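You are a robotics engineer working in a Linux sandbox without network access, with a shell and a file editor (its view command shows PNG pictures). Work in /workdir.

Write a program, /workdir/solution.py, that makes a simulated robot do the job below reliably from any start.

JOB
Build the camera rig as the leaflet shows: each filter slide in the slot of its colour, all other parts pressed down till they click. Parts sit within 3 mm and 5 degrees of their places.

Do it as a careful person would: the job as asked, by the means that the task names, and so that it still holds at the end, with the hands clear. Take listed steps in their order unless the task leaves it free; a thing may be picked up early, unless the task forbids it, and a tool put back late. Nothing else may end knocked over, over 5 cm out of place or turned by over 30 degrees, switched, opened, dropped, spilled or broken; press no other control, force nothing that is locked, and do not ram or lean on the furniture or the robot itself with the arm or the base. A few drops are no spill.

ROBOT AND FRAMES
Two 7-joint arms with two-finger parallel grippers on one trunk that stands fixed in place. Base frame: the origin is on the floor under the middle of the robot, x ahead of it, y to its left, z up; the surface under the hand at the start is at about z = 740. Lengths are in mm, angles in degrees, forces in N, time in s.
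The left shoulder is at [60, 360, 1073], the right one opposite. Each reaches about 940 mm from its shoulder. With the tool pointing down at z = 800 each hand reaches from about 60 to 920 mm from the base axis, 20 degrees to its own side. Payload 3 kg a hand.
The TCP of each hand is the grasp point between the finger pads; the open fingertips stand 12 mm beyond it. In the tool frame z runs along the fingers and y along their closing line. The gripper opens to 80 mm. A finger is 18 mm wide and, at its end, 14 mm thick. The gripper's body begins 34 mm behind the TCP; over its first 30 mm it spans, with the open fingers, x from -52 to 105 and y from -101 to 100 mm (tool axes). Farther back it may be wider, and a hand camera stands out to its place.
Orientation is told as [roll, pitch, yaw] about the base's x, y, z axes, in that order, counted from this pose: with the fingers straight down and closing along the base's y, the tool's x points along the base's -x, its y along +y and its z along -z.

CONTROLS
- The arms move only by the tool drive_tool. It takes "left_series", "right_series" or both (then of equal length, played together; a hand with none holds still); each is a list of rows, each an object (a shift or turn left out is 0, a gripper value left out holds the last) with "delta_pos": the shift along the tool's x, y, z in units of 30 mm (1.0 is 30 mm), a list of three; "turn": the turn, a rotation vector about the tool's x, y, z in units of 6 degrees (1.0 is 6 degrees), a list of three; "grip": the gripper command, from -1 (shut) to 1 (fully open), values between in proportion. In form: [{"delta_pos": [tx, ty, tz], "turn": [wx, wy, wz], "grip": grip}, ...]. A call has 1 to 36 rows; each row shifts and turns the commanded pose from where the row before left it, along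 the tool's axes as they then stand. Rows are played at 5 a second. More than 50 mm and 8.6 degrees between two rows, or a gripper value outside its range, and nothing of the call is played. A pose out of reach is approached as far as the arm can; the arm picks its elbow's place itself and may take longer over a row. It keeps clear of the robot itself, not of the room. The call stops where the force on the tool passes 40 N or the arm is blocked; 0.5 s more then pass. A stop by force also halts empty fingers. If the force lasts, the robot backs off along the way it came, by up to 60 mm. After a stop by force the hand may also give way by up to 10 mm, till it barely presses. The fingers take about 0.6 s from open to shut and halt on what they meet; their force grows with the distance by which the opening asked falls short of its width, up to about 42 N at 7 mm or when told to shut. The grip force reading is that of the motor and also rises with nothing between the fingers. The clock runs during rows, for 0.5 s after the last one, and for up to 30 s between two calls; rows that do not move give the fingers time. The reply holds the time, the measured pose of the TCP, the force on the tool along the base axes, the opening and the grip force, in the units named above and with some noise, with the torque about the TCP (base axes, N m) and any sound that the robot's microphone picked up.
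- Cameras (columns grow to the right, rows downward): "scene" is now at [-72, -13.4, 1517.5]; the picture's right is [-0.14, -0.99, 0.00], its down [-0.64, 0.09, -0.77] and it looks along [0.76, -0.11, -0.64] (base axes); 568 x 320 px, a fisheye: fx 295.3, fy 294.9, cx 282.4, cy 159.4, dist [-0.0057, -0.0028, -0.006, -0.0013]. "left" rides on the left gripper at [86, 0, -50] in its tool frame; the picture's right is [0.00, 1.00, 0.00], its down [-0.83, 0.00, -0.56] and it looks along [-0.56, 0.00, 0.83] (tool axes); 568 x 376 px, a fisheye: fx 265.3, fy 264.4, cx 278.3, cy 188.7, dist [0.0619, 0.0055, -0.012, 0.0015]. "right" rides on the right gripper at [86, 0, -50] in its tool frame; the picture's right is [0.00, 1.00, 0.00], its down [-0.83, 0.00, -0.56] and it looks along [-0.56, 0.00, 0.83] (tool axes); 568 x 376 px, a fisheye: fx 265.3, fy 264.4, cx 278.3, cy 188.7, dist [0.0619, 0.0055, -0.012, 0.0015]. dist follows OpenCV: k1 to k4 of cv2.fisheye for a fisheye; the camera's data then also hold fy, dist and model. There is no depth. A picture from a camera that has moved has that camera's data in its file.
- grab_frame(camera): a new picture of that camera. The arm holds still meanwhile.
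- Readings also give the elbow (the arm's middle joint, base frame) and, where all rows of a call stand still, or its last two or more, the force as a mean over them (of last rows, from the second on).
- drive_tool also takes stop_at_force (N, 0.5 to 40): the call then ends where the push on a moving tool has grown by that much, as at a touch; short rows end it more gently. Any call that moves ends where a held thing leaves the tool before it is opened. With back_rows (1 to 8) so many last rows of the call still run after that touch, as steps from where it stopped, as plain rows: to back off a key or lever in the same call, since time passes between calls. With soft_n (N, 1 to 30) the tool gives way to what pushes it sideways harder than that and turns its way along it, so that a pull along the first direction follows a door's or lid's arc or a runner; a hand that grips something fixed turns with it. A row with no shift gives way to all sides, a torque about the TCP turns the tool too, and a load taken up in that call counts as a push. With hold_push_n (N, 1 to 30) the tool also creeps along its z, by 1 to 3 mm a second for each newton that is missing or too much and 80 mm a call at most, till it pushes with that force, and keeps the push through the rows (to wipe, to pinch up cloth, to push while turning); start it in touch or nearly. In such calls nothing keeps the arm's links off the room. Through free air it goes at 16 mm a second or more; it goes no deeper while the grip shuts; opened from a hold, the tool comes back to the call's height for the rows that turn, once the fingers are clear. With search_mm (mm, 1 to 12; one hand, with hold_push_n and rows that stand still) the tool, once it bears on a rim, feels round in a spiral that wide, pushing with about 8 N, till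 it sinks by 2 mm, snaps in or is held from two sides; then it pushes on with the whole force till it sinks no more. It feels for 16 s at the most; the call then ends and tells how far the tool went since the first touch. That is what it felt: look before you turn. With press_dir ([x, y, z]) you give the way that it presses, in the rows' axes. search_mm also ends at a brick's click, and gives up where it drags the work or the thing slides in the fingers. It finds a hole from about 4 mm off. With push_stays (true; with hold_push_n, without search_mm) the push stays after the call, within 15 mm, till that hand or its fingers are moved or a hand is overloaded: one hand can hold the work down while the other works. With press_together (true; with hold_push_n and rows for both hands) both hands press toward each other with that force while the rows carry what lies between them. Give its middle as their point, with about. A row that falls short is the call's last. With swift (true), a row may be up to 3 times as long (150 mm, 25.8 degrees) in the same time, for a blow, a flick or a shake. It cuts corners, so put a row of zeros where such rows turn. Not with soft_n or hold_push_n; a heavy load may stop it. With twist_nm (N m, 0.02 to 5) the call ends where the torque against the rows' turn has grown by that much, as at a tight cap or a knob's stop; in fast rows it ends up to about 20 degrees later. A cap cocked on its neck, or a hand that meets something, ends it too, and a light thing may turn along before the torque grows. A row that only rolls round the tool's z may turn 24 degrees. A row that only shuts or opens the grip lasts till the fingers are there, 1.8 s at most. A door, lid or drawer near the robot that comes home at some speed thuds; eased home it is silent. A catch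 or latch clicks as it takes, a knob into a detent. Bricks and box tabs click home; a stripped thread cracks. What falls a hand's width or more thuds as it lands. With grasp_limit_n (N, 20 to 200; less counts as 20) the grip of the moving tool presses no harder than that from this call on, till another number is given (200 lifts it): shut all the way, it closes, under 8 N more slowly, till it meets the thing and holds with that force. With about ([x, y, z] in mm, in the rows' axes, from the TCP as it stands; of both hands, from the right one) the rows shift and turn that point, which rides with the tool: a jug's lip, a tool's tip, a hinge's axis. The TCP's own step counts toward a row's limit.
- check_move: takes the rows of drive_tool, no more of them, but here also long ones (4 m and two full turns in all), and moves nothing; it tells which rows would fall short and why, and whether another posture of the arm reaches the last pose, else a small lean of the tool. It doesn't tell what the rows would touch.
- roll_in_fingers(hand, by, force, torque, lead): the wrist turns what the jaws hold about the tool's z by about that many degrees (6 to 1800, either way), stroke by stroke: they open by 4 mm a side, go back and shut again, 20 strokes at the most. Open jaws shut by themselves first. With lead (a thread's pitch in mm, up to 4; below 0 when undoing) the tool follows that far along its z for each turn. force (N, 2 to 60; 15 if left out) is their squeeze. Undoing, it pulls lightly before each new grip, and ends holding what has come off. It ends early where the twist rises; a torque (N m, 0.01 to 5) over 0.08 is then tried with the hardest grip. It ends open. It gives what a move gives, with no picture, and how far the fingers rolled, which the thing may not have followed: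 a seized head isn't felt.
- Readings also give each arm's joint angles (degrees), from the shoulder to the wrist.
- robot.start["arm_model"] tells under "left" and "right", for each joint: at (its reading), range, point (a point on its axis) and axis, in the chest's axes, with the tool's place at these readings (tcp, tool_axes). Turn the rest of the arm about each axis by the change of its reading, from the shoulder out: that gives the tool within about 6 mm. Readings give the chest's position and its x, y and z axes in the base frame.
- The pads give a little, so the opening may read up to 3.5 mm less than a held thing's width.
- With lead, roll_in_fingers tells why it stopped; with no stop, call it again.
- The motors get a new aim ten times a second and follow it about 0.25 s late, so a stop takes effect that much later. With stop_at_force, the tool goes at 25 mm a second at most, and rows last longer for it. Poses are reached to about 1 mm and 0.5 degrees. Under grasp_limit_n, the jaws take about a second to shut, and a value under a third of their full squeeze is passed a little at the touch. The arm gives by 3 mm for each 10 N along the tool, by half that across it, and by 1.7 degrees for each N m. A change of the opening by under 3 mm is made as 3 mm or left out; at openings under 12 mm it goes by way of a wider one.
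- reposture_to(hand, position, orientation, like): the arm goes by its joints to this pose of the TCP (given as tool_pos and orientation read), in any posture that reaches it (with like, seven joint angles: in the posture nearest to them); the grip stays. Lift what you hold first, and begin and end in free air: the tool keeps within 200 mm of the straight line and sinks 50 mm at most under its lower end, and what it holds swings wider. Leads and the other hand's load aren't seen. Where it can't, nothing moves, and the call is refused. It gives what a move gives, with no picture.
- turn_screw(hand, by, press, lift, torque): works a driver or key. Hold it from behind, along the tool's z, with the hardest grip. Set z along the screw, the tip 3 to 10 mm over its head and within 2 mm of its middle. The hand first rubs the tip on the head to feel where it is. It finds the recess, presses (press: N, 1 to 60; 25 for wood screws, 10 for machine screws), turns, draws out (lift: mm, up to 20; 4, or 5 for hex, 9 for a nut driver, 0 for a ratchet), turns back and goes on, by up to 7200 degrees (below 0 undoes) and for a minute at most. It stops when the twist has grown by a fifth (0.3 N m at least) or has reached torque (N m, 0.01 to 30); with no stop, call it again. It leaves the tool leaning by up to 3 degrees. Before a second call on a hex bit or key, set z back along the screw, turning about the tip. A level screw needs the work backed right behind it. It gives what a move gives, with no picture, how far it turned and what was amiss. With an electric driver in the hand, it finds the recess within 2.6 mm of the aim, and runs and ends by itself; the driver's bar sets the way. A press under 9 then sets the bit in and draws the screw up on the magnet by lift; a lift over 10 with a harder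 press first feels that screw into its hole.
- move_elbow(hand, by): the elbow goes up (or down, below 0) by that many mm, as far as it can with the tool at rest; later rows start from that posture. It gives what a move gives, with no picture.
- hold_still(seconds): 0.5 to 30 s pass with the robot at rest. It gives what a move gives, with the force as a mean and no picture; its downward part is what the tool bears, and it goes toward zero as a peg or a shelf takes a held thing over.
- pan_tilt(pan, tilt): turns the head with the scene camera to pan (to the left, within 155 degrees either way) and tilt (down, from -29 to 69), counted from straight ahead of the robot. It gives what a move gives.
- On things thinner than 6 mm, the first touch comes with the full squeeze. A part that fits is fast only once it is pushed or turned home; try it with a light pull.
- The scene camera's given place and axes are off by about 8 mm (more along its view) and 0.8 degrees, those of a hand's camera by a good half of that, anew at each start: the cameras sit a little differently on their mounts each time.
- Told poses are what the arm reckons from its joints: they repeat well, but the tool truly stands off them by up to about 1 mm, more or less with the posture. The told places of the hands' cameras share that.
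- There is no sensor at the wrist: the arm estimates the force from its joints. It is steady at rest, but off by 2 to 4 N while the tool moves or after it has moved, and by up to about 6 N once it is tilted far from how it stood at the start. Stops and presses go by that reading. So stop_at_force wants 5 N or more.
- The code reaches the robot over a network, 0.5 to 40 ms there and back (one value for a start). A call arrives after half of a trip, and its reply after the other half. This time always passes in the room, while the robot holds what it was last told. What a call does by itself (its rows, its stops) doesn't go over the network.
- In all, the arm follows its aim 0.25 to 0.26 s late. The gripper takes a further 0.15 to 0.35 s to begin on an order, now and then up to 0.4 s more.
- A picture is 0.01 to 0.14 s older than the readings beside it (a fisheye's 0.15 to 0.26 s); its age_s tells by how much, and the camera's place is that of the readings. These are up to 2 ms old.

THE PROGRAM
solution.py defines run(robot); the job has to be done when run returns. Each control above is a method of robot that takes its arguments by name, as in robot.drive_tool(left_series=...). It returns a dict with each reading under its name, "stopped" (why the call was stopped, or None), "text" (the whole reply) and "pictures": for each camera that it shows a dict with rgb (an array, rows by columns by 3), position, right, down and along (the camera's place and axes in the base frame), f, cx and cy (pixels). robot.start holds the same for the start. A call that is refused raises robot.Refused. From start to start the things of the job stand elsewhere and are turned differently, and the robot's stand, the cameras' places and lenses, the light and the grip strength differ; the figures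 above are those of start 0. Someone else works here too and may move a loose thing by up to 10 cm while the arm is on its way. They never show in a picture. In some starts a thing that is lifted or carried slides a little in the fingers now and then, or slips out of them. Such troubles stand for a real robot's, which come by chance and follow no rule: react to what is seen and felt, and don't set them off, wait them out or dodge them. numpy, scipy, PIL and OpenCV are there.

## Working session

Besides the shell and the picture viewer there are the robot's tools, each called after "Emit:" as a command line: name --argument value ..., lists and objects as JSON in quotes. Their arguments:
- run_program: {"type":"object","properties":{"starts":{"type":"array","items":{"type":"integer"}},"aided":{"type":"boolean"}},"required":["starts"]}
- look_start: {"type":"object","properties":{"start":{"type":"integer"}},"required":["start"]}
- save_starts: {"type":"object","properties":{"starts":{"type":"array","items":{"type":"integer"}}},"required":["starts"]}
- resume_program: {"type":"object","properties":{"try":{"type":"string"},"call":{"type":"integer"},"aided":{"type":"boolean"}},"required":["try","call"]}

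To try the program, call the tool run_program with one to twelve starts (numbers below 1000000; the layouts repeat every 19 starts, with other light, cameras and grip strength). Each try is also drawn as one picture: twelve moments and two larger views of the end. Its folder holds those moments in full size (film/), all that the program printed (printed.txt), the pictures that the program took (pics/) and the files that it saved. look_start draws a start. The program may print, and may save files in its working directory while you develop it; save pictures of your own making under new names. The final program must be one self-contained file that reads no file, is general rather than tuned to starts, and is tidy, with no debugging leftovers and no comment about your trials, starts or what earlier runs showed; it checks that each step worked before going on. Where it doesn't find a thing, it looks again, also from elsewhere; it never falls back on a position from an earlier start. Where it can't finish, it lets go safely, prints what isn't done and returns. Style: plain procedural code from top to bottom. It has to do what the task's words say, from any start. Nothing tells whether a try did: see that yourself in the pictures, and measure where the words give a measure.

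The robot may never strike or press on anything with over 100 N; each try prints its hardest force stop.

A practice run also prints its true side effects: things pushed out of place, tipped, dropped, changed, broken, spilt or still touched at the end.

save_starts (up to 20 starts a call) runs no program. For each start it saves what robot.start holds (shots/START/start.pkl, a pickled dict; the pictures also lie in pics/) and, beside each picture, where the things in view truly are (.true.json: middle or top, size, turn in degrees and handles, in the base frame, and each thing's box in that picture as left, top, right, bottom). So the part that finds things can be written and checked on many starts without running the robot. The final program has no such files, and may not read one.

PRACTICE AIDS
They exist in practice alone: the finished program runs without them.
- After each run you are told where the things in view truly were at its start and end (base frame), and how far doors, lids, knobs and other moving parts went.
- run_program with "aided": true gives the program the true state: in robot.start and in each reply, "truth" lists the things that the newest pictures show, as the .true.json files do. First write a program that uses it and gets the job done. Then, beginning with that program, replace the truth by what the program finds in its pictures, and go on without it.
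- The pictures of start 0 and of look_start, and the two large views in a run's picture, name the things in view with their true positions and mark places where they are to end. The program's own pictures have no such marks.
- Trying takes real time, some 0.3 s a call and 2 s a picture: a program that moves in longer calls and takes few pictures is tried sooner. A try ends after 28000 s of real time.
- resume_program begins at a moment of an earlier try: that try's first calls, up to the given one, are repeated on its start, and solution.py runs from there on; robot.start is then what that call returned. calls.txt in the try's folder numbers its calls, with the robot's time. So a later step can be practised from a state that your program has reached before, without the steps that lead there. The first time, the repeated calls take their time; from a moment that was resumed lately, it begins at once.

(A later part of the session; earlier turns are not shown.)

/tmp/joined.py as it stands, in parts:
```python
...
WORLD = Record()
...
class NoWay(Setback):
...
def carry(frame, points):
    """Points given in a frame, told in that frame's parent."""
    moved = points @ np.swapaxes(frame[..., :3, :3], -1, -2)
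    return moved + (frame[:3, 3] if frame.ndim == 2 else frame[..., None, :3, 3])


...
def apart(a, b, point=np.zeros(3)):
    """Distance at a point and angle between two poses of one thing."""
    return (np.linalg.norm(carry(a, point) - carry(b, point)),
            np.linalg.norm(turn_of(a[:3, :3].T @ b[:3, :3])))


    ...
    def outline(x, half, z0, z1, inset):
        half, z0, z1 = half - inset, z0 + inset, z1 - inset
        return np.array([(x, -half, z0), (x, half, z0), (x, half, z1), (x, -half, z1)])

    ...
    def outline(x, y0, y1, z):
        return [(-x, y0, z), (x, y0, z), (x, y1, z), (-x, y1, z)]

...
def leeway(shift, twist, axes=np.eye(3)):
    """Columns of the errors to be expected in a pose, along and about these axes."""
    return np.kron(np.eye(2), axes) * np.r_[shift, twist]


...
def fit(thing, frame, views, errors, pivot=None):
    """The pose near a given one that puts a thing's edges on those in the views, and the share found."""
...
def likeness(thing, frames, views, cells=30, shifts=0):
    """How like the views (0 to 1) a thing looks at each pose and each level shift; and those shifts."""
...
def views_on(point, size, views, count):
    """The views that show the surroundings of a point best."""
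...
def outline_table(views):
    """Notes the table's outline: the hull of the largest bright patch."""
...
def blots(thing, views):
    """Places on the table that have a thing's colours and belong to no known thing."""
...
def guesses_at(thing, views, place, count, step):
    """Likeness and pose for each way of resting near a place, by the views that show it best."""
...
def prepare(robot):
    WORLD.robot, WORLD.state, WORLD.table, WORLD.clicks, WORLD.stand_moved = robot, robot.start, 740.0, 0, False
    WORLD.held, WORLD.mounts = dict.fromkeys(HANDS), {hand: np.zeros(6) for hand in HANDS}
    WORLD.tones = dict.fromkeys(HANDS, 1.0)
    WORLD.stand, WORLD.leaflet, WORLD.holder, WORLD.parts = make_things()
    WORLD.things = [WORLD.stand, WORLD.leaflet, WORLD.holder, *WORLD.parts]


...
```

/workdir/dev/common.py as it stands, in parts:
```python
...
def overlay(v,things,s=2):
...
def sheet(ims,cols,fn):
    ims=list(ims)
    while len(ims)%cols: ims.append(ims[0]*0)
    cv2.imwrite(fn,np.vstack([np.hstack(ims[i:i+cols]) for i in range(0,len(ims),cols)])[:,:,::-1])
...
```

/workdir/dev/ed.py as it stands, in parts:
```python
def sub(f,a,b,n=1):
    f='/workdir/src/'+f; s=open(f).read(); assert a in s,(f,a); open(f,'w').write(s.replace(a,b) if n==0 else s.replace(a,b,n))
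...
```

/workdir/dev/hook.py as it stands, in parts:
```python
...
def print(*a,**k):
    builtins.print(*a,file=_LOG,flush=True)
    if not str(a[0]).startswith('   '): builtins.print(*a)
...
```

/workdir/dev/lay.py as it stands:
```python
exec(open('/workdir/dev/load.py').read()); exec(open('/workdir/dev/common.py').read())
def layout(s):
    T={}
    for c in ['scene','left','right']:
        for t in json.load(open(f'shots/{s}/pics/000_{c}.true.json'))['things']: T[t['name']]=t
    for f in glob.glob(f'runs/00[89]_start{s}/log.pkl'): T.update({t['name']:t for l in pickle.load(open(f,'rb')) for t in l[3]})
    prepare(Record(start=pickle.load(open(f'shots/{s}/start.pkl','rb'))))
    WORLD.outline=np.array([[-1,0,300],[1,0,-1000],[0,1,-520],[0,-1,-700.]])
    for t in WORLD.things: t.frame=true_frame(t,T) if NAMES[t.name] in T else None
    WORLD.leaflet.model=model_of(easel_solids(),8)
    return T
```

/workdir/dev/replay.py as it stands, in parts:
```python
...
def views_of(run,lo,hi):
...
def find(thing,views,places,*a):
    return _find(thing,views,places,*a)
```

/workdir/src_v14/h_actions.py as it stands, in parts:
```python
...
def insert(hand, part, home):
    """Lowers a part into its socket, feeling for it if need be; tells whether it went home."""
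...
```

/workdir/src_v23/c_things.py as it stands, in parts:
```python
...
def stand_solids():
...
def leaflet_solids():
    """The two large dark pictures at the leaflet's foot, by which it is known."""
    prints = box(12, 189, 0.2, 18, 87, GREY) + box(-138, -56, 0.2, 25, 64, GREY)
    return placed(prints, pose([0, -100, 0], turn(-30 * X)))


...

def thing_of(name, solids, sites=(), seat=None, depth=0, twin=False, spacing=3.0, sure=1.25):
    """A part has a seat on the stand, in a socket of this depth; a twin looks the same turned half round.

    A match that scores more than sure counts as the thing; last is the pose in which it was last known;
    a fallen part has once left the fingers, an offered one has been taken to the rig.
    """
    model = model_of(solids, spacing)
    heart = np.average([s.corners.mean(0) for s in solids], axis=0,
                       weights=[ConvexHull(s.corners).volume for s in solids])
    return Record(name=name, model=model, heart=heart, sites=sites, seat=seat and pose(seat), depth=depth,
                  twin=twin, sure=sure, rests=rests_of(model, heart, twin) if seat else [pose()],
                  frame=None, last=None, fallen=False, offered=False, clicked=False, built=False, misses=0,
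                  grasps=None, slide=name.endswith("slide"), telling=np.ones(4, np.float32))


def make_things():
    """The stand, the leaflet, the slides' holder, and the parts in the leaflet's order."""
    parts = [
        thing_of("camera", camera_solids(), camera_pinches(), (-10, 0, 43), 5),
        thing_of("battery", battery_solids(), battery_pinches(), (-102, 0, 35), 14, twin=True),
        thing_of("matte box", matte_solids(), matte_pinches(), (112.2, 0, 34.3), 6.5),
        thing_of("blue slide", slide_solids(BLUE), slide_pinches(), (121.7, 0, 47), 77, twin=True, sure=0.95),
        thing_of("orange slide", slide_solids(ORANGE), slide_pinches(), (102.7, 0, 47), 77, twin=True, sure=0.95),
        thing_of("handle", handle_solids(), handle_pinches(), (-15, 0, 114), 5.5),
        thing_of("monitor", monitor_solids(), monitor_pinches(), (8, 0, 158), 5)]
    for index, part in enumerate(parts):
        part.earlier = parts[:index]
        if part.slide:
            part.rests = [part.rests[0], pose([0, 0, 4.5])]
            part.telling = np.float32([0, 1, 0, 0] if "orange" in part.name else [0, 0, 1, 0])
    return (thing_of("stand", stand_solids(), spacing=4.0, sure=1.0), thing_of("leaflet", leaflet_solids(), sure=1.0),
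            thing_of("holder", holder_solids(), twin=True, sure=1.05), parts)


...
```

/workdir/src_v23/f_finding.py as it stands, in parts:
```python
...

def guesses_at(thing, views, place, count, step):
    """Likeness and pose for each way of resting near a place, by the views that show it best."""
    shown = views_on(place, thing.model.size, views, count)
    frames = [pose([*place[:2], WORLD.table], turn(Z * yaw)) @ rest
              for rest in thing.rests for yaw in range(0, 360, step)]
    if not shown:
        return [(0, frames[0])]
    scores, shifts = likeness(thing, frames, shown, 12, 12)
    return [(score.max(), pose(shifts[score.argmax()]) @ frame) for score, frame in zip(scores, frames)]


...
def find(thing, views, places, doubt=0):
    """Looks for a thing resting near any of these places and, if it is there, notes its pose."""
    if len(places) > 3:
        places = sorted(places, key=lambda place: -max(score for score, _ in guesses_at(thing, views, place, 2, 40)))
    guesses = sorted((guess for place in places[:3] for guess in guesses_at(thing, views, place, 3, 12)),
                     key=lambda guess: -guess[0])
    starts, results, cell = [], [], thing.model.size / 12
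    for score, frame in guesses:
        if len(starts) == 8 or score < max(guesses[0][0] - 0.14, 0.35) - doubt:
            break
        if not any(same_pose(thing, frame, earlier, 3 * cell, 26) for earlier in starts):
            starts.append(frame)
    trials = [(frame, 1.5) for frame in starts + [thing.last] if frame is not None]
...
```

View /workdir/runs/024_start69/film.png

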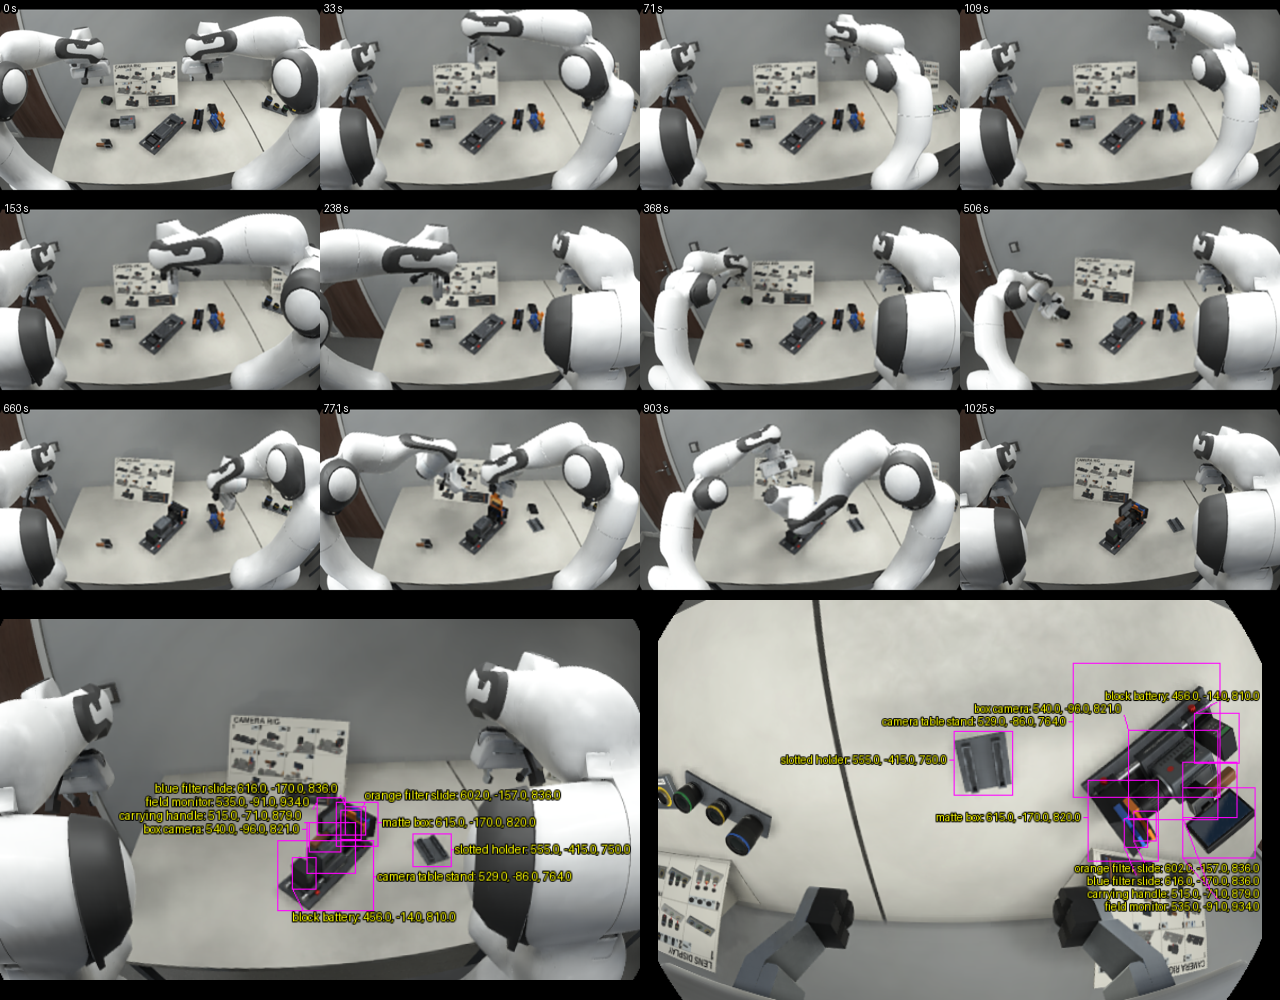

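```bash
cd /workdir; cat > /tmp/t12.py <<'EOF'
exec(open('/workdir/dev/replay.py').read())
run=sys.argv[1]; s=int(run.split('start')[1])
T=layout(s%19); true=WORLD.leaflet.frame
prepare(Record(start=WORLD.state))
views=views_of(run,0,32)
outline_table(views)
print(WORLD.outline.round(2))
print(find(WORLD.stand,views,blots(WORLD.stand,views)))
L=WORLD.leaflet
b=blots(L,views); print(np.array(b)[:,:2].round().tolist())
print('true',carry(true,L.model.middle))
for p in b:
    if np.linalg.norm((p-carry(true,L.model.middle))[:2])<160: print(p,max(s for s,_ in guesses_at(L,views,p,2,40)),max(s for s,_ in guesses_at(L,views,p,3,12)))
print([round(max(s for s,_ in guesses_at(L,views,p,2,40)),2) for p in b])
shown=views_on(carry(true,L.model.middle),L.model.size,views,4)
print([v.n for v in shown])
f,sup=fit(L,true,shown,leeway([8,8,3],[1.5,1.5,5])); print(sup,likeness(L,[f],shown)[0])
L.frame=f
sheet([overlay(v,[L],1) for v in views],3,'/tmp/o.jpg')
EOF
export OMP_NUM_THREADS=1 OPENBLAS_NUM_THREADS=1; python3 /tmp/t12.py 022_start41;  python3 /tmp/t12.py 024_start65; python3 /tmp/t12.py 024_start69
```

```text
[[   -0.26     0.97  -484.95]
 [    1.      -0.    -996.  ]
 [    0.       1.    -760.  ]
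 [   -0.99    -0.17   201.34]
 [    0.      -1.    -592.  ]
 [    1.      -0.01  -992.39]
 [   -1.       0.     252.  ]
 [   -0.99     0.16   205.25]
 [    0.71    -0.71 -1105.92]
 [    1.      -0.04 -1003.46]]
True
[[588.0, -392.0], [684.0, 392.0], [652.0, -184.0], [564.0, -448.0], [660.0, 232.0], [820.0, 672.0], [852.0, -176.0], [548.0, 360.0], [860.0, -96.0], [492.0, -232.0], [436.0, -256.0], [852.0, 80.0], [508.0, 272.0], [460.0, -312.0], [772.0, 632.0], [516.0, -288.0], [628.0, 632.0], [588.0, -504.0], [564.0, 624.0], [492.0, 336.0], [628.0, -440.0], [692.0, 648.0], [876.0, -232.0], [524.0, -400.0]]
true [842.82 -49.21 785.47]
[ 852. -176.  748.] 0.65892285 0.7689156
[860. -96. 748.] 0.6738275 0.7948596
[852.  80. 748.] 0.69849426 0.77010876
[np.float32(0.71), np.float32(0.58), np.float32(0.65), np.float32(0.6), np.float32(0.59), np.float32(0.66), np.float32(0.66), np.float32(0.61), np.float32(0.67), np.float32(0.55), np.float32(0.5), np.float32(0.7), np.float32(0.64), np.float32(0.6), np.float32(0.66), np.float32(0.6), np.float32(0.66), np.float32(0.58), np.float32(0.68), np.float32(0.62), np.float32(0.72), np.float32(0.67), np.float32(0.59), np.float32(0.61)]
[28, 12, 25, 32]
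0.4771366242591308 [[0.88]]
[[   -0.39     0.92  -319.5 ]
 [    1.      -0.    -996.  ]
 [    0.       1.    -760.  ]
 [   -1.      -0.03   243.13]
 [   -1.      -0.08   229.78]
 [    0.89    -0.45 -1191.38]
 [   -1.       0.     244.  ]
 [   -0.94     0.34   134.74]
 [   -0.      -1.    -696.  ]
 [    0.02    -1.    -710.78]]
True
[[540.0, -544.0], [460.0, 0.0], [820.0, -424.0], [532.0, 296.0], [836.0, 648.0], [772.0, -80.0], [876.0, -248.0], [588.0, -368.0], [540.0, -304.0], [516.0, -488.0], [868.0, -184.0], [468.0, 304.0], [868.0, -8.0], [524.0, -368.0], [612.0, -312.0], [572.0, 536.0], [508.0, 352.0], [628.0, 560.0], [812.0, 592.0], [884.0, 688.0], [508.0, 528.0], [876.0, -312.0], [444.0, 360.0], [828.0, 528.0]]
true [ 850.25 -125.5   785.47]
[772. -80. 748.] 0.6016802 0.7006432
[ 876. -248.  748.] 0.6883586 0.7757745
[ 868. -184.  748.] 0.6848632 0.74261165
[868.  -8. 748.] 0.6956099 0.74997544
[np.float32(0.63), np.float32(0.5), np.float32(0.53), np.float32(0.72), np.float32(0.56), np.float32(0.6), np.float32(0.69), np.float32(0.55), np.float32(0.57), np.float32(0.62), np.float32(0.68), np.float32(0.71), np.float32(0.7), np.float32(0.59), np.float32(0.56), np.float32(0.72), np.float32(0.71), np.float32(0.6), np.float32(0.57), np.float32(0.54), np.float32(0.73), np.float32(0.59), np.float32(0.7), np.float32(0.56)]
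[28, 25, 12, 32]
0.4124777951222076 [[0.87]]
[[  -0.31    0.95 -420.38]
 [  -0.99   -0.11  221.13]
 [   1.     -0.   -996.  ]
 [   0.      1.   -760.  ]
 [  -1.      0.    252.  ]
 [  -0.98    0.21  188.41]
 [   0.16   -0.99 -787.14]
 [  -0.     -1.   -640.  ]]
True
[[828.0, 664.0], [700.0, -440.0], [572.0, -288.0], [780.0, -80.0], [548.0, -432.0], [844.0, 296.0], [612.0, 200.0], [780.0, -144.0], [460.0, 248.0], [612.0, 104.0], [556.0, -512.0], [572.0, -376.0], [780.0, 104.0], [556.0, 576.0], [620.0, 592.0], [492.0, 568.0], [780.0, -16.0], [620.0, -328.0], [508.0, -384.0], [532.0, -568.0], [804.0, 608.0], [700.0, 584.0], [876.0, 704.0], [612.0, 264.0]]
true [769.25 -20.5  785.47]
[780. -80. 748.] 0.6392417 0.74363047
[ 780. -144.  748.] 0.63352937 0.754984
[780. 104. 748.] 0.6745221 0.7352217
[780. -16. 748.] 0.66123873 0.740403
[np.float32(0.54), np.float32(0.59), np.float32(0.49), np.float32(0.64), np.float32(0.6), np.float32(0.61), np.float32(0.73), np.float32(0.63), np.float32(0.54), np.float32(0.61), np.float32(0.62), np.float32(0.52), np.float32(0.67), np.float32(0.7), np.float32(0.65), np.float32(0.71), np.float32(0.66), np.float32(0.52), np.float32(0.55), np.float32(0.61), np.float32(0.56), np.float32(0.61), np.float32(0.54), np.float32(0.61)]
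[28, 12, 25, 32]
0.464242362927928 [[0.91]]
```

View /tmp/o.jpg

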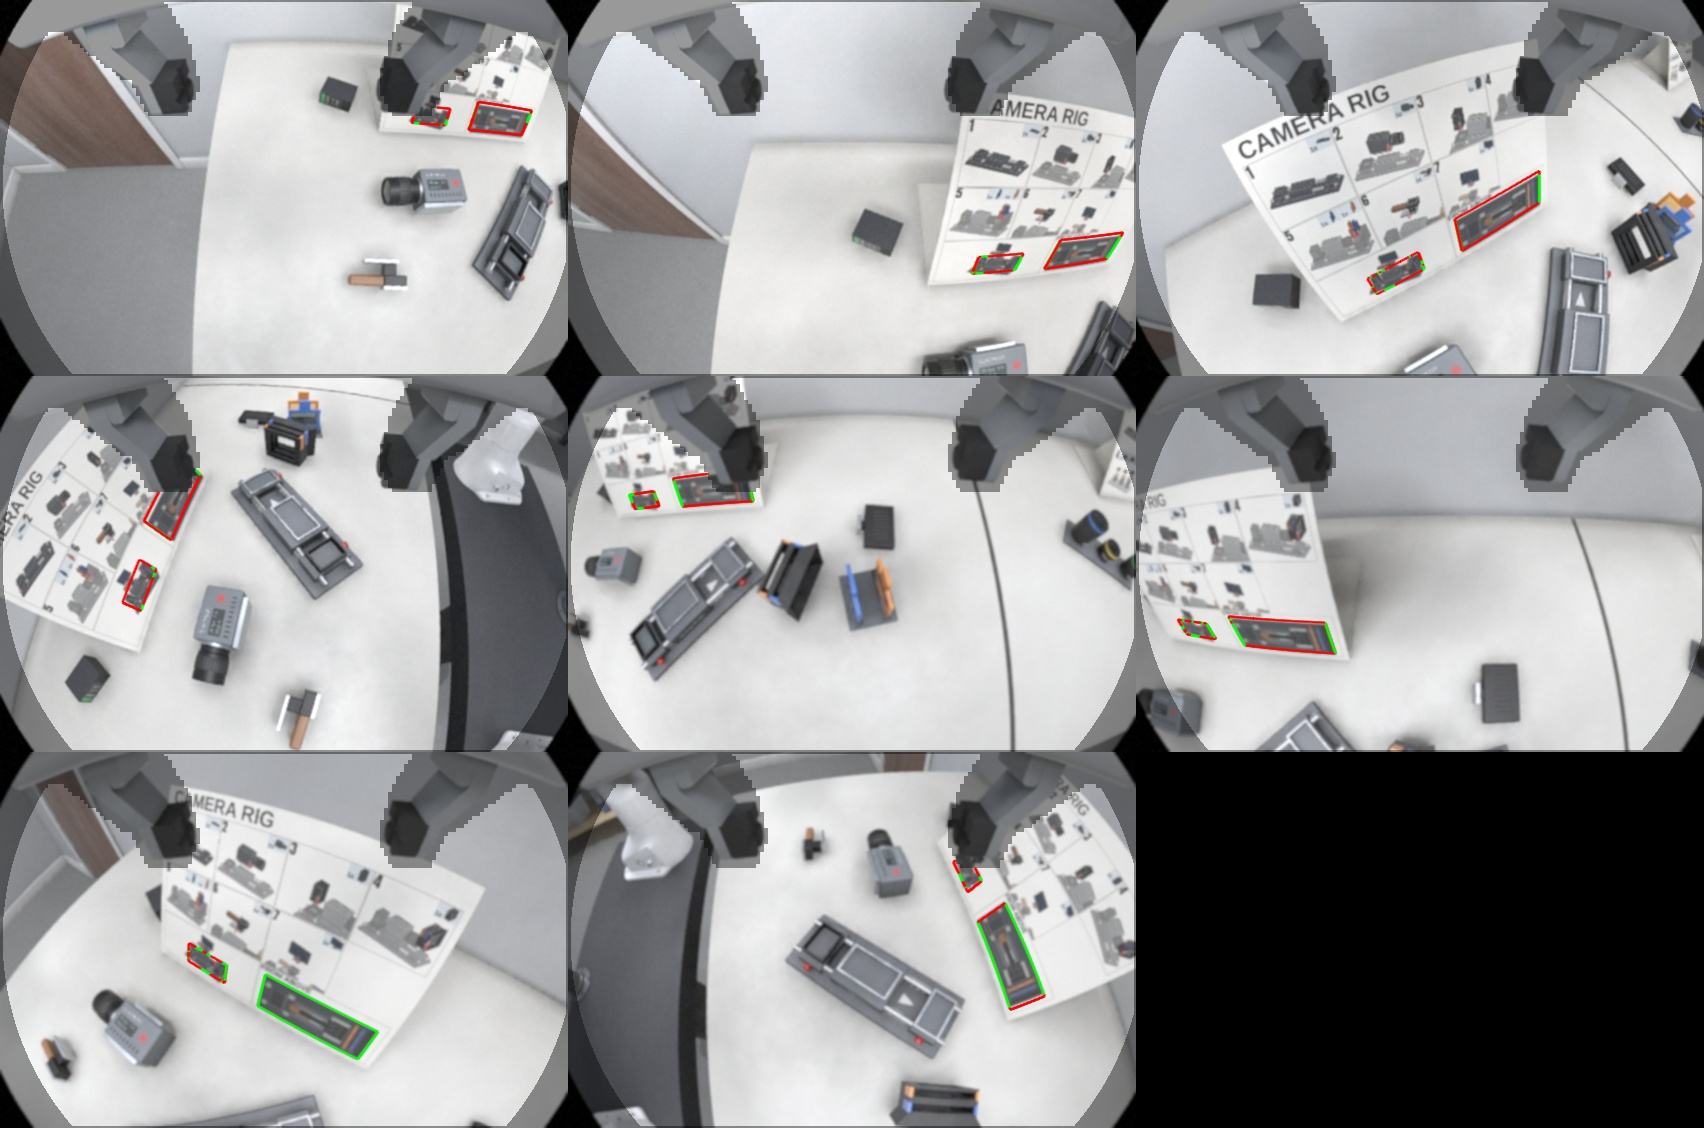

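```bash
cd /workdir; grep -h "find stand" runs/01[78]_*/log.txt runs/02[2-4]_*/log.txt | awk '{print $4,$5}' | cut -d/ -f1 | sort | uniq -c | head -8; cat > /tmp/e3.py <<'EOF'
import sys; sys.path.insert(0,'/workdir/dev')
from ed import *
sub('c_things.py','''def thing_of(name, solids, sites=(), seat=None, depth=0, twin=False, spacing=3.0, sure=1.25):''',
'''def thing_of(name, solids, sites=(), seat=None, depth=0, twin=False, spacing=3.0, sure=1.25, yaws=(0, 360)):''')
sub('c_things.py','''    A match that scores more than sure counts as the thing; last is the pose in which it was last known;
    a fallen part has once left the fingers, an offered one has been taken to the rig.
''','''    It is looked for within these yaws, and a match that scores more than sure counts as the thing. Last is the pose
    in which it was last known; a fallen part has once left the fingers, an offered one has been taken to the rig.
''')
sub('c_things.py','twin=twin, sure=sure, rests=','twin=twin, sure=sure, yaws=yaws, rests=')
sub('c_things.py','''    return (thing_of("stand", stand_solids(), spacing=4.0, sure=1.0), thing_of("leaflet", leaflet_solids(), sure=1.0),
''','''    return (thing_of("stand", stand_solids(), spacing=4.0, sure=1.0),
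            thing_of("leaflet", leaflet_solids(), sure=1.0, yaws=(-130, -50)),
''')
sub('f_finding.py','''def guesses_at(thing, views, place, count, step):''','''def guesses_at(thing, views, place, count, turns):''')
sub('f_finding.py','for yaw in range(0, 360, step)]','for yaw in np.linspace(*thing.yaws, turns, endpoint=False)]')
sub('f_finding.py','place, 2, 40)','place, 2, 9)')
sub('f_finding.py','place, 3, 12)','place, 3, 30)')
EOF
python3 /tmp/e3.py; cat > /tmp/t13.py <<'EOF'
exec(open('/workdir/dev/replay.py').read())
for run in sys.argv[1:]:
    run=os.path.basename(run); s=int(run.split('start')[1])
    T=layout(s%19); true=WORLD.leaflet.frame; ts=WORLD.stand.frame
    prepare(Record(start=WORLD.state))
    views=views_of(run,0,32)
    outline_table(views)
    S,L=WORLD.stand,WORLD.leaflet
    out=[]
    for t,tr in ((S,ts),(L,true)):
        b=blots(t,views)
        sc=np.array([max(s for s,_ in guesses_at(t,views,p,2,9)) for p in b])
        near=np.array([np.linalg.norm((p-carry(tr,t.model.middle))[:2])<140 for p in b]) if tr is not None else np.ones(len(b),bool)
        ok=find(t,views,b)
        out.append('%s %s true %s false %s err %s'%(t.name,ok,np.sort(sc[near])[::-1][:2].round(2),np.sort(sc[~near])[::-1][:3].round(2),np.round(apart(t.frame,tr),1) if ok and tr is not None else ''))
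    print(run,*out,flush=True)
EOF
export OMP_NUM_THREADS=1 OPENBLAS_NUM_THREADS=1; (python3 /tmp/t13.py runs/022_* runs/023_start[57]* > /tmp/a.txt 2>&1 &  python3 /tmp/t13.py runs/024_* runs/023_start6* > /tmp/b.txt 2>&1; wait); cat /tmp/a.txt /tmp/b.txt
```

```text
      1 True 1.11
      1 True 1.12
      1 True 1.14
      1 True 1.15
      2 True 1.16
      2 True 1.17
      3 True 1.18
      4 True 1.19
022_start39 stand True true [0.9 0.9] false [0.86 0.83 0.69] err [4.5 1.2] leaflet True true [0.88 0.86] false [0.59 0.58 0.58] err [6.5 1.5]
022_start41 stand True true [0.87 0.87] false [0.69 0.68 0.68] err [13.7  1. ] leaflet True true [0.85 0.83] false [0.71 0.61 0.61] err [3.  0.8]
022_start42 stand True true [0.81 0.81] false [0.83 0.77 0.68] err [1.7 0.6] leaflet True true [0.86 0.86] false [0.74 0.63 0.62] err [8.  1.5]
022_start43 stand True true [0.84 0.84] false [0.77 0.74 0.61] err [5.5 0.5] leaflet True true [0.84 0.84] false [0.84 0.66 0.64] err [2.8 2. ]
022_start45 stand True true [0.83 0.8 ] false [0.73 0.65 0.65] err [2.9 0.6] leaflet True true [0.9 0.9] false [0.74 0.64 0.57] err [3.6 0.7]
022_start46 stand True true [0.82 0.81] false [0.81 0.8  0.77] err [6.5 1.3] leaflet True true [0.83 0.83] false [0.66 0.62 0.6 ] err [8.3 2.1]
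022_start48 stand True true [0.9 0.9] false [0.74 0.72 0.72] err [2.1 0.8] leaflet True true [0.83 0.82] false [0.8  0.79 0.79] err [5.4 0.8]
022_start49 stand True true [0.87 0.86] false [0.68 0.66 0.66] err [8.3 1.4] leaflet True true [0.9  0.89] false [0.71 0.63 0.62] err [4.8 0.9]
022_start50 stand True true [0.86 0.86] false [0.85 0.78 0.66] err [5.  0.9] leaflet True true [0.78 0.78] false [0.8  0.75 0.73] err [8.4 2.1]
022_start52 stand True true [0.8 0.8] false [0.7  0.69 0.66] err [6.3 0.5] leaflet True true [0.87 0.86] false [0.69 0.67 0.67] err [6.7 1. ]
022_start53 stand True true [0.87 0.87] false [0.72 0.71 0.69] err [6.1 0.5] leaflet True true [0.89 0.88] false [] err 
022_start57 stand True true [0.89 0.89] false [0.61 0.59 0.59] err [5.3 0.7] leaflet True true [0.86 0.85] false [0.86 0.69 0.55] err [7.2 1. ]
023_start54 stand True true [0.81 0.8 ] false [0.79 0.68 0.65] err [5.7 0.8] leaflet True true [0.86 0.84] false [] err 
023_start55 stand True true [0.84 0.83] false [0.79 0.65 0.64] err [5.4 1.1] leaflet True true [0.88 0.87] false [0.85 0.7  0.7 ] err [8.9 1.7]
023_start56 stand True true [0.87 0.87] false [0.82 0.79 0.73] err [4.9 0.6] leaflet True true [0.88 0.85] false [0.82 0.66 0.6 ] err [13.5  1.1]
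023_start58 stand True true [0.88 0.87] false [0.86 0.81 0.7 ] err [4.8 0.2] leaflet True true [0.88 0.86] false [0.86 0.67 0.62] err [3.6 2.9]
023_start59 stand True true [0.82 0.82] false [0.83 0.82 0.81] err [4.6 0.3] leaflet True true [0.83 0.82] false [0.82 0.82 0.65] err [13.9  1.6]
023_start70 stand True true [0.89 0.86] false [0.69 0.67 0.66] err [3.  1.1] leaflet True true [0.85 0.83] false [0.77 0.72 0.71] err [4.6 1.8]
024_start65 stand True true [0.82 0.81] false [0.82 0.8  0.77] err [6.1 0.9] leaflet True true [0.84 0.81] false [0.65 0.62 0.57] err [7.7 1.6]
024_start67 stand True true [0.9  0.89] false [0.72 0.71 0.71] err [9.8 0.7] leaflet True true [0.87 0.87] false [0.62 0.6  0.58] err [12.3  1.1]
024_start68 stand True true [0.88 0.88] false [0.69 0.68 0.67] err [3.5 1. ] leaflet True true [0.89 0.89] false [0.86 0.7  0.66] err [5.7 1.1]
024_start69 stand True true [0.87 0.86] false [0.85 0.74 0.72] err [2.1 0.7] leaflet True true [0.78 0.78] false [0.73 0.64 0.63] err [2.6 1.7]
024_start71 stand True true [0.81 0.81] false [0.66 0.66 0.64] err [2.6 0.6] leaflet True true [0.87 0.86] false [0.85 0.82 0.7 ] err [11.   2.2]
024_start72 stand True true [0.87 0.86] false [0.71 0.69 0.68] err [3.5 0.4] leaflet True true [0.9  0.89] false [] err 
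024_start73 stand True true [0.82 0.81] false [0.81 0.67 0.67] err [8.7 1. ] leaflet True true [0.84 0.84] false [] err 
024_start74 stand True true [0.83 0.82] false [0.8  0.65 0.64] err [6.6 2.6] leaflet True true [0.89 0.87] false [0.84 0.69 0.66] err [5.4 1.5]
024_start75 stand True true [0.87 0.87] false [0.85 0.72 0.68] err [6.9 1.1] leaflet True true [0.88 0.86] false [0.9  0.83 0.6 ] err [5.1 1.7]
024_start76 stand True true [0.87 0.85] false [0.64 0.64 0.63] err [11.2  0.8] leaflet True true [0.87 0.86] false [0.83 0.69 0.56] err [11.6  1.6]
024_start77 stand True true [0.88 0.88] false [0.85 0.83 0.69] err [3.2 1. ] leaflet True true [0.87 0.85] false [0.86 0.83 0.71] err [2.6 1.5]
024_start78 stand True true [0.82 0.81] false [0.81 0.8  0.79] err [9.1 0.8] leaflet True true [0.86 0.86] false [0.81 0.55 0.53] err [10.7  2.6]
023_start60 stand True true [0.9 0.9] false [0.66 0.65 0.62] err [8.1 0.1] leaflet True true [0.85 0.83] false [0.86 0.86 0.8 ] err [9.  2.4]
023_start61 stand True true [0.81 0.8 ] false [0.82 0.78 0.69] err [1.9 0.7] leaflet True true [0.85 0.84] false [0.72 0.72 0.63] err [4.6 0.5]
023_start62 stand True true [0.84 0.82] false [0.72 0.72 0.61] err [12.4  1.3] leaflet True true [0.88 0.87] false [0.85 0.85 0.67] err [9.3 3.5]
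023_start63 stand True true [0.84 0.83] false [0.7  0.69 0.68] err [12.9  0.5] leaflet True true [0.87 0.83] false [0.78 0.76 0.69] err [9.5 0.9]
023_start64 stand True true [0.84 0.83] false [0.74 0.67 0.66] err [4.8 1.5] leaflet True true [0.85 0.85] false [0.71 0.68 0.57] err [4.5 1.4]
023_start66 stand True true [0.87 0.86] false [0.73 0.66 0.63] err [6.7 0.7] leaflet True true [0.85 0.85] false [0.85 0.84 0.67] err [11.9  2.4]
```

```bash
cd /workdir; n=$(grep -n "off orange" runs/024_start74/log.txt | cut -d: -f1); tail -n +$n runs/024_start74/log.txt | grep -v "calib\|track lr stand" | cut -c1-200 | head -120
```

```text
off orange slide True [102.4  -0.1  47.8   1. ]
   #512 t745 >> locate handle
   #523 find handle True 1.56/1.56/1.13 1 places [615.5 344.8 756.4] err [ 0.5 -0.2  0.4] tilt 90
   route handle 27 cost 9.4 left [16.  8. 24.] o71 c1.2 -> right [-18.   0.  37.] o44 c2.1 tilt 30
   #523 t764 >> pick_up handle
   #526 t770 left drive_tool {} grip pos [640.9 318.9 854.7] F [ 0.3 -0.2  1.3] T [ -3.  -6. -20.] w 70.6 g 0 | 
   #528 track l handle 0.51/0.51 W143 d [ 0.3 -0.4  0.1] [ 0.   0.  -0.1] err [ 0.8 -0.6  0.4] tilt 90
   #530 track l handle 0.47/0.48 W163 d [0.2 0.1 0.3] [-0.  0. -0.] err [ 1.  -0.5  0.7] tilt 90
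   #531 t775 left drive_tool {'stop_at_force': 10}  pos [630.2 329.8 766.9] F [ 0.3 -0.5  1.5] T [ 11.   2. -17.] w 70.6 g 0 | 
   #532 t777 left drive_tool {} grip pos [630.2 329.8 766.9] F [ 0.4 -0.4  1.4] T [ 10.   1. -15.] w 48.5 g 44 | 
   #535 track l handle 0.55/0.56 W149 d [-0.   0.6  0.6] [ 0.6  0.3 -0.1] err [0.5 0.  0.8] tilt 90
   route handle 1 cost 8.3 left [16.  8. 25.] o71 c0.0 -> right [-18.   0.  37.] o44 c2.1 tilt 30
   #535 t780 >> hand_over handle
   #539 track l handle 0.52/0.51 W158 d [ 0.1 -0.   0.2] [ 0.1  0.  -0.2] err [0.2 1.  0.8] tilt 40
   #544 t794 right drive_tool {} grip pos [ 353.2  104.6 1002.3] F [-1.3  0.2  0. ] T [ -4. -15. -13.] w 44.2 g 0 | 
   #546 track r handle 0.60/0.69 W68 d [-1.3 -2.   0.5] [ 0.2 -0.3 -0.2] err [-0.2 -1.   1.4] tilt 40
   #548 track r handle 0.66/0.58 W66 d [ 0.1  0.7 -0.3] [-0.9 -0.3  1. ] err [-0.9 -1.1  1.1] tilt 40
   #549 t799 right drive_tool {'stop_at_force': 10}  pos [423.3 119.2 948.1] F [-0.5  0.9  2. ] T [-15.  14.  -7.] w 44.2 g 0 | 
   #550 t800 right drive_tool {} grip pos [423.5 119.  948.1] F [-0.4  1.9  2.9] T [-9. 14. -8.] w 21.7 g 44 | 
   #551 t802 left drive_tool {} grip pos [460.7 114.  948.5] F [2.3 0.8 1.4] T [  9. -14. -29.] w 71.4 g 0 | 
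   #555 track r handle 0.62/0.63 W68 d [-0.4  0.4 -0.5] [-0.3 -0.6 -0.5] err [-0.9 -0.4  0.7] tilt 40
   route handle 1 cost 1.8 right [-17.   0.  37.] o44 c0.0 -> right [-17.   0.  37.] o44 c1.8 tilt 29
   #555 t807 >> set_in handle
   #566 track lr handle 0.43/0.43 W88+88 d [-0.5 -0.1 -1. ] [-0.4  1.3  0.1] err [-0.5 -0.5  0.7] tilt 1
   #569 track lr handle 0.39/0.44/0.15/0.17/0.44/0.39/0.12/0.21 W94+107 d [-0.1 -0.3  1.4] [-0.3  1.8 -0.1] err [-0.6 -1.1  1.7] tilt 1
   #571 t830 right drive_tool {}  pos [504.  -44.3 897.4] F [0.8 1.4 2.1] T [-12.  27.  -4.] w 21.7 g 44 | 
   #572 t831 right drive_tool {}  pos [504.  -44.4 896.2] F [0.6 1.6 2. ] T [-14.  23.  -5.] w 21.7 g 45 | 
   #573 t832 right drive_tool {}  pos [504.  -44.7 894.9] F [0.8 0.3 3.9] T [-11.  18.  -7.] w 21.7 g 44 | 
   #574 t833 right drive_tool {}  pos [504.1 -44.8 894.7] F [ 0.3 -2.7 10.9] T [-14.  29.  -5.] w 21.7 g 44 | 
   #575 t834 right drive_tool {}  pos [502.5 -45.1 892.6] F [-3.6 -1.9  9.8] T [-20.  13.   3.] w 21.7 g 44 | 
   #576 t835 right drive_tool {}  pos [502.3 -45.  892.4] F [-2.7 -1.6 13.3] T [-23.   8.  -2.] w 21.7 g 44 | 
   #577 t836 right drive_tool {}  pos [502.1 -45.1 892.2] F [-0.3  0.7 15.3] T [-21.   7.  -3.] w 21.7 g 44 | 
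   #578 t838 right drive_tool {}  pos [502.1 -45.1 892.1] F [-0.2  0.4 20.3] T [-29.   8.   1.] w 21.7 g 44 | 
   #579 t839 right drive_tool {}  pos [502.1 -45.  892.1] F [ 0.1  0.4 25.6] T [-37.  11.   2.] w 21.7 g 44 | 
   #580 t840 right drive_tool {}  pos [502.  -44.9 892. ] F [-0.1 -0.1 29.9] T [-38.   7.   9.] w 21.7 g 44 | 
   #581 t841 right drive_tool {}  pos [502.  -44.9 891.8] F [-0.4  1.2 34.5] T [-40.  15.   0.] w 21.7 g 44 | 
   #582 t842 right drive_tool {}  pos [501.9 -44.8 891.8] F [ 1.3  0.9 38.7] T [-40.  11.   1.] w 21.7 g 44 | 
   #583 t843 right drive_tool {}  pos [502.2 -44.8 893.1] F [0.3 0.3 3.4] T [-3.  7.  5.] w 21.7 g 44 | 
   #584 t844 right drive_tool {}  pos [501.7 -45.1 896. ] F [-1.   1.3 -1.8] T [  0. -12.  -7.] w 21.7 g 44 | 
   press handle False height 7.1
   #587 track lr handle 0.43/0.48 W89+95 d [-0.3 -0.3 -1.6] [ 0.2 -0.7 -0.1] err [-0.8 -1.   0.7] tilt 2
   #590 track lr handle 0.42/0.44 W94+105 d [-0.1  0.   1.2] [-0.2  1.9 -0.1] err [-1.3 -0.7  1.2] tilt 1
   #592 t854 right drive_tool {}  pos [503.7 -43.9 896.7] F [0.4 1.6 1.5] T [-16.  12.  -2.] w 21.7 g 44 | 
   #593 t856 right drive_tool {}  pos [503.8 -44.2 895.5] F [0.5 1.8 1.5] T [-19.   5.  -2.] w 21.7 g 44 | 
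   #594 t857 right drive_tool {}  pos [504.  -44.8 894.5] F [ 0.9 -0.1  5. ] T [-23.  11.  -6.] w 21.7 g 44 | 
   #595 t858 right drive_tool {}  pos [502.7 -44.8 892.4] F [-3.  -3.8  7.5] T [-23.  21.  -5.] w 21.7 g 44 | 
   #596 t859 right drive_tool {}  pos [502.5 -44.9 892. ] F [-0.8 -0.9  8.7] T [-20.   7.  -5.] w 21.7 g 44 | 
   #597 t860 right drive_tool {}  pos [502.1 -44.9 891.9] F [-0.4 -1.2 13.2] T [-30.   6.  -6.] w 21.7 g 44 | 
   #598 t861 right drive_tool {}  pos [502.1 -44.9 891.9] F [-0.3  0.5 18.6] T [-36.  10. -12.] w 21.7 g 44 | 
   #599 t862 right drive_tool {}  pos [502.1 -44.9 891.9] F [-0.1  0.1 23.4] T [-41.  14. -11.] w 21.7 g 44 | 
   #600 t864 right drive_tool {}  pos [502.1 -44.9 891.9] F [-0.3  1.6 27.8] T [-45.  14.  -9.] w 21.7 g 44 | 
   #601 t865 right drive_tool {}  pos [502.1 -44.9 891.8] F [-0.4  1.3 33.1] T [-50.  18. -10.] w 21.7 g 44 | 
   #602 t866 right drive_tool {}  pos [502.1 -44.8 891.7] F [-0.6  0.9 35.1] T [-48.  19.  -9.] w 21.7 g 43 | 
   #603 t867 right drive_tool {}  pos [502.1 -44.9 892.9] F [-0.1  0.1  4.9] T [-18.  10. -17.] w 21.7 g 44 | 
   #604 t868 right drive_tool {}  pos [502.2 -45.1 895.8] F [ 0.   0.5 -1. ] T [ -5.   0. -15.] w 21.7 g 44 | 
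   press handle False height 7.2
   #607 track lr handle 0.44/0.44 W85+97 d [-0.1 -0.1 -0.2] [-0.1  0.4 -0.2] err [-1.  -0.4  1.3] tilt 2
   #610 track lr handle 0.44/0.45 W90+107 d [-0.2 -0.3  0.1] [-0.2  1.1  0. ] err [-1.3 -1.   2.1] tilt 2
   #612 t878 right drive_tool {}  pos [504.7 -43.5 896.9] F [-0.5  0.9  1. ] T [-1.  4. -1.] w 21.7 g 44 | 
   #613 t879 right drive_tool {}  pos [504.7 -43.9 895.3] F [-0.3  0.7  1.1] T [-1. 11. -2.] w 21.7 g 44 | 
   #614 t880 right drive_tool {}  pos [504.7 -44.2 894.9] F [-0.6 -2.2  5.8] T [-12.  15.  -1.] w 21.7 g 44 | 
   #615 t881 right drive_tool {}  pos [504.6 -44.7 893.7] F [-0.5 -2.9  6.8] T [-13.  -4.   7.] w 21.7 g 44 | 
   #616 t882 right drive_tool {}  pos [504.5 -44.7 893.4] F [-1.1 -2.3  9.9] T [-11. -20.  12.] w 21.7 g 45 | 
   #617 t884 right drive_tool {}  pos [504.2 -44.7 892.9] F [-2.  -2.7 13.3] T [-17. -28.   8.] w 21.7 g 44 | 
   #618 t885 right drive_tool {}  pos [503.8 -45.  892.2] F [-2.  -1.4 15.5] T [-10. -31.   7.] w 21.7 g 44 | 
   #619 t886 right drive_tool {}  pos [503.8 -44.9 892.1] F [-1.1 -1.  21.7] T [-23. -23.  11.] w 21.7 g 44 | 
   #620 t887 right drive_tool {}  pos [503.8 -44.9 892.1] F [-1.4 -1.2 24.6] T [-26. -10.  -2.] w 21.7 g 44 | 
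   #621 t888 right drive_tool {}  pos [503.8 -45.  892.1] F [ 0.8  0.6 28.8] T [-24. -10.   7.] w 21.7 g 44 | 
   #622 t889 right drive_tool {}  pos [503.8 -44.9 892. ] F [-0.5  0.9 34. ] T [-34.  -6.   5.] w 21.7 g 44 | 
   #623 t890 right drive_tool {}  pos [503.8 -44.8 891.9] F [ 0.7  0.7 38.1] T [-39.  -3.   5.] w 21.7 g 44 | 
   #624 t892 right drive_tool {}  pos [503.8 -44.9 892.5] F [ 0.5 -0.4  2. ] T [16.  5. 14.] w 21.7 g 44 | 
   #625 t893 right drive_tool {}  pos [503.9 -44.8 896.4] F [ 1.1 -0.2 -0.7] T [24. 18. -5.] w 21.7 g 44 | 
   press handle False height 8.2
   #628 track lr handle 0.45/0.47 W86+94 d [ 0.1 -0.3 -0.8] [ 0.4 -2.8 -0.2] err [-0.6 -1.1  1. ] tilt 5
   #631 track lr handle 0.42/0.44 W94+100 d [ 0.2 -0.   0.7] [-0.1  1.3 -0.1] err [-0.8 -0.7  1.5] tilt 1
   #633 t904 right drive_tool {}  pos [501.4 -44.8 897.3] F [0.5 0.5 0.5] T [-7. 11. 10.] w 21.7 g 44 | 
   #634 t905 right drive_tool {}  pos [501.3 -44.7 895.4] F [1.1 0.2 1.1] T [ 0. 14. 14.] w 21.7 g 44 | 
   #635 t906 right drive_tool {}  pos [501.8 -44.8 894. ] F [ 0.3 -2.1  5.9] T [-13.  19.  11.] w 21.7 g 44 | 
   #636 t907 right drive_tool {}  pos [501.9 -45.3 892.9] F [-0.5 -0.8  6.9] T [-4.  7.  5.] w 21.7 g 44 | 
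   #637 t908 right drive_tool {}  pos [502.  -45.2 891.9] F [-0.7 -2.4  9.1] T [-16.   7.   3.] w 21.7 g 44 | 
   #638 t909 right drive_tool {}  pos [501.8 -45.3 891.7] F [ 0.4 -0.5 11.3] T [-17.  -6.  -4.] w 21.7 g 43 | 
   #639 t910 right drive_tool {}  pos [501.7 -45.2 891.7] F [ 0.6 -0.7 16.4] T [-24.  -3.  -3.] w 21.7 g 44 | 
   #640 t912 right drive_tool {}  pos [501.7 -45.2 891.7] F [ 1.  -0.6 21.2] T [-33.   7.  -5.] w 21.7 g 44 | 
   #641 t913 right drive_tool {}  pos [501.8 -45.1 891.6] F [-1.  -1.4 26.9] T [-45.  14.  -6.] w 21.7 g 44 | 
   #642 t914 right drive_tool {}  pos [501.7 -45.2 891.6] F [ 0.7  0.9 30.5] T [-40.  11.  -5.] w 21.7 g 44 | 
   #643 t915 right drive_tool {}  pos [501.8 -44.9 891.4] F [ 1.   0.9 36. ] T [-48.  14.  -5.] w 21.7 g 44 | 
   #644 t916 right drive_tool {}  pos [502.1 -44.9 892.6] F [-1.1 -2.8  4.5] T [-3. -5. -6.] w 21.7 g 44 | 
   #645 t917 right drive_tool {}  pos [502.  -43.9 894.9] F [-1.5 -0.8  0. ] T [ 6. -8. -6.] w 21.7 g 44 | 
   press handle False height 6.5
   #648 track lr handle 0.43/0.45 W86+97 d [ 0.4 -0.1 -1.4] [ 0.3 -0.1  0.1] err [-0.4 -0.5  0.2] tilt 3
   #651 track lr handle 0.42/0.42 W92+104 d [-0.4 -0.3  1.1] [-0.1  1.  -0.1] err [-0.7 -0.5  1.7] tilt 2
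   #653 t928 right drive_tool {}  pos [503.2 -43.2 896.5] F [-0.7  1.7  2.4] T [-13.  17. -12.] w 21.7 g 44 | 
   #654 t930 right drive_tool {}  pos [503.  -43.4 895.4] F [-0.3  1.3  2.3] T [-10.  13. -10.] w 21.7 g 44 | 
   #655 t931 right drive_tool {}  pos [503.2 -44.1 894.6] F [ 0.1 -0.6  6.1] T [ -4.  20. -14.] w 21.7 g 44 | 
   #656 t932 right drive_tool {}  pos [503.2 -44.2 894.5] F [-0.4 -2.3  9.9] T [ -4.  23. -12.] w 21.7 g 44 | 
   #657 t933 right drive_tool {}  pos [502.6 -45.  891.9] F [-2.2 -3.4  9.9] T [-14.  22.   1.] w 21.7 g 44 | 
   #658 t934 right drive_tool {}  pos [502.4 -45.  891.7] F [-3.5 -2.3 14.4] T [-21.   5.  -4.] w 21.7 g 44 | 
   #659 t935 right drive_tool {}  pos [502.3 -44.9 891.5] F [-1.4 -1.6 16.9] T [-27.   9.  -5.] w 21.7 g 44 | 
   #660 t936 right drive_tool {}  pos [502.3 -45.  891.5] F [-0.7  0.2 21.6] T [-32.  14.  -3.] w 21.7 g 44 | 
   #661 t938 right drive_tool {}  pos [502.3 -44.9 891.5] F [-0.8  0.  26.7] T [-39.  17.  -4.] w 21.7 g 44 | 
   #662 t939 right drive_tool {}  pos [502.3 -45.  891.5] F [-0.6  1.5 31.2] T [-40.  21.  -5.] w 21.7 g 44 | 
   #663 t940 right drive_tool {}  pos [502.4 -44.9 891.3] F [-0.7  1.4 35.6] T [-43.  22.  -4.] w 21.7 g 44 | 
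   #664 t941 right drive_tool {}  pos [502.1 -45.2 892.6] F [-0.1 -1.   4.9] T [ 5. 13.  1.] w 21.7 g 45 | 
   #665 t942 right drive_tool {}  pos [502.  -45.  895.3] F [-0.1 -0.8 -0.4] T [20. -9. -2.] w 21.7 g 44 | 
   press handle False height 6.8
   #668 track lr handle 0.44/0.44 W87+98 d [ 0.2  0.  -0.2] [ 0.2 -0.3 -0.2] err [-0.5 -0.6  1.2] tilt 2
   #671 track lr handle 0.42/0.43 W91+110 d [-0.3 -0.4  0.3] [-0.2  1.4  0. ] err [-1.  -0.5  2. ] tilt 2
   #673 t953 right drive_tool {}  pos [503.9 -45.1 896.1] F [-0.1 -0.4  3.4] T [ 3. 29.  1.] w 21.7 g 44 | 
   #674 t954 right drive_tool {}  pos [503.7 -45.3 894.2] F [ 0.  -0.3  3.4] T [ 2. 33. -4.] w 21.7 g 44 | 
   #675 t955 right drive_tool {}  pos [503.8 -45.2 892.8] F [0.3 0.3 4.9] T [ -6.  42. -16.] w 21.7 g 44 | 
   #676 t956 right drive_tool {}  pos [503.7 -45.1 892.7] F [-0.4 -0.1  9. ] T [ -9.  42. -16.] w 21.7 g 44 | 
   #677 t958 right drive_tool {}  pos [502.6 -45.  891.5] F [-2.2 -1.1 12.1] T [ -7.  49. -13.] w 21.7 g 44 | 
   #678 t959 right drive_tool {}  pos [502.5 -44.9 891.3] F [-3.3 -2.6 16.2] T [-11.  36. -13.] w 21.7 g 44 | 
   #679 t960 right drive_tool {}  pos [502.3 -44.8 891.1] F [-0.9 -2.4 20.9] T [-18.  24.   2.] w 21.7 g 44 | 
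   #680 t961 right drive_tool {}  pos [502.3 -44.9 891.1] F [-0.4 -0.6 23.5] T [-21.  30.   5.] w 21.7 g 44 | 
   #681 t962 right drive_tool {}  pos [502.3 -44.8 891.1] F [-0.2 -0.5 28.7] T [-34.  47.  -4.] w 21.7 g 44 | 
   #682 t963 right drive_tool {}  pos [502.3 -44.8 891. ] F [-0.3 -1.  33.5] T [-37.  50.  -8.] w 21.7 g 44 | 
   #683 t964 right drive_tool {}  pos [502.2 -44.8 891. ] F [-0.8 -1.7 38. ] T [-36.  50.  -6.] w 21.7 g 44 | 
   #684 t966 right drive_tool {}  pos [502.4 -44.8 892.3] F [-0.2 -0.4  7.1] T [  3.  43. -12.] w 21.7 g 44 | 
   #685 t967 right drive_tool {}  pos [502.2 -45.1 894.9] F [1.1 0.8 0.9] T [  1.  33. -12.] w 21.7 g 44 | 
```

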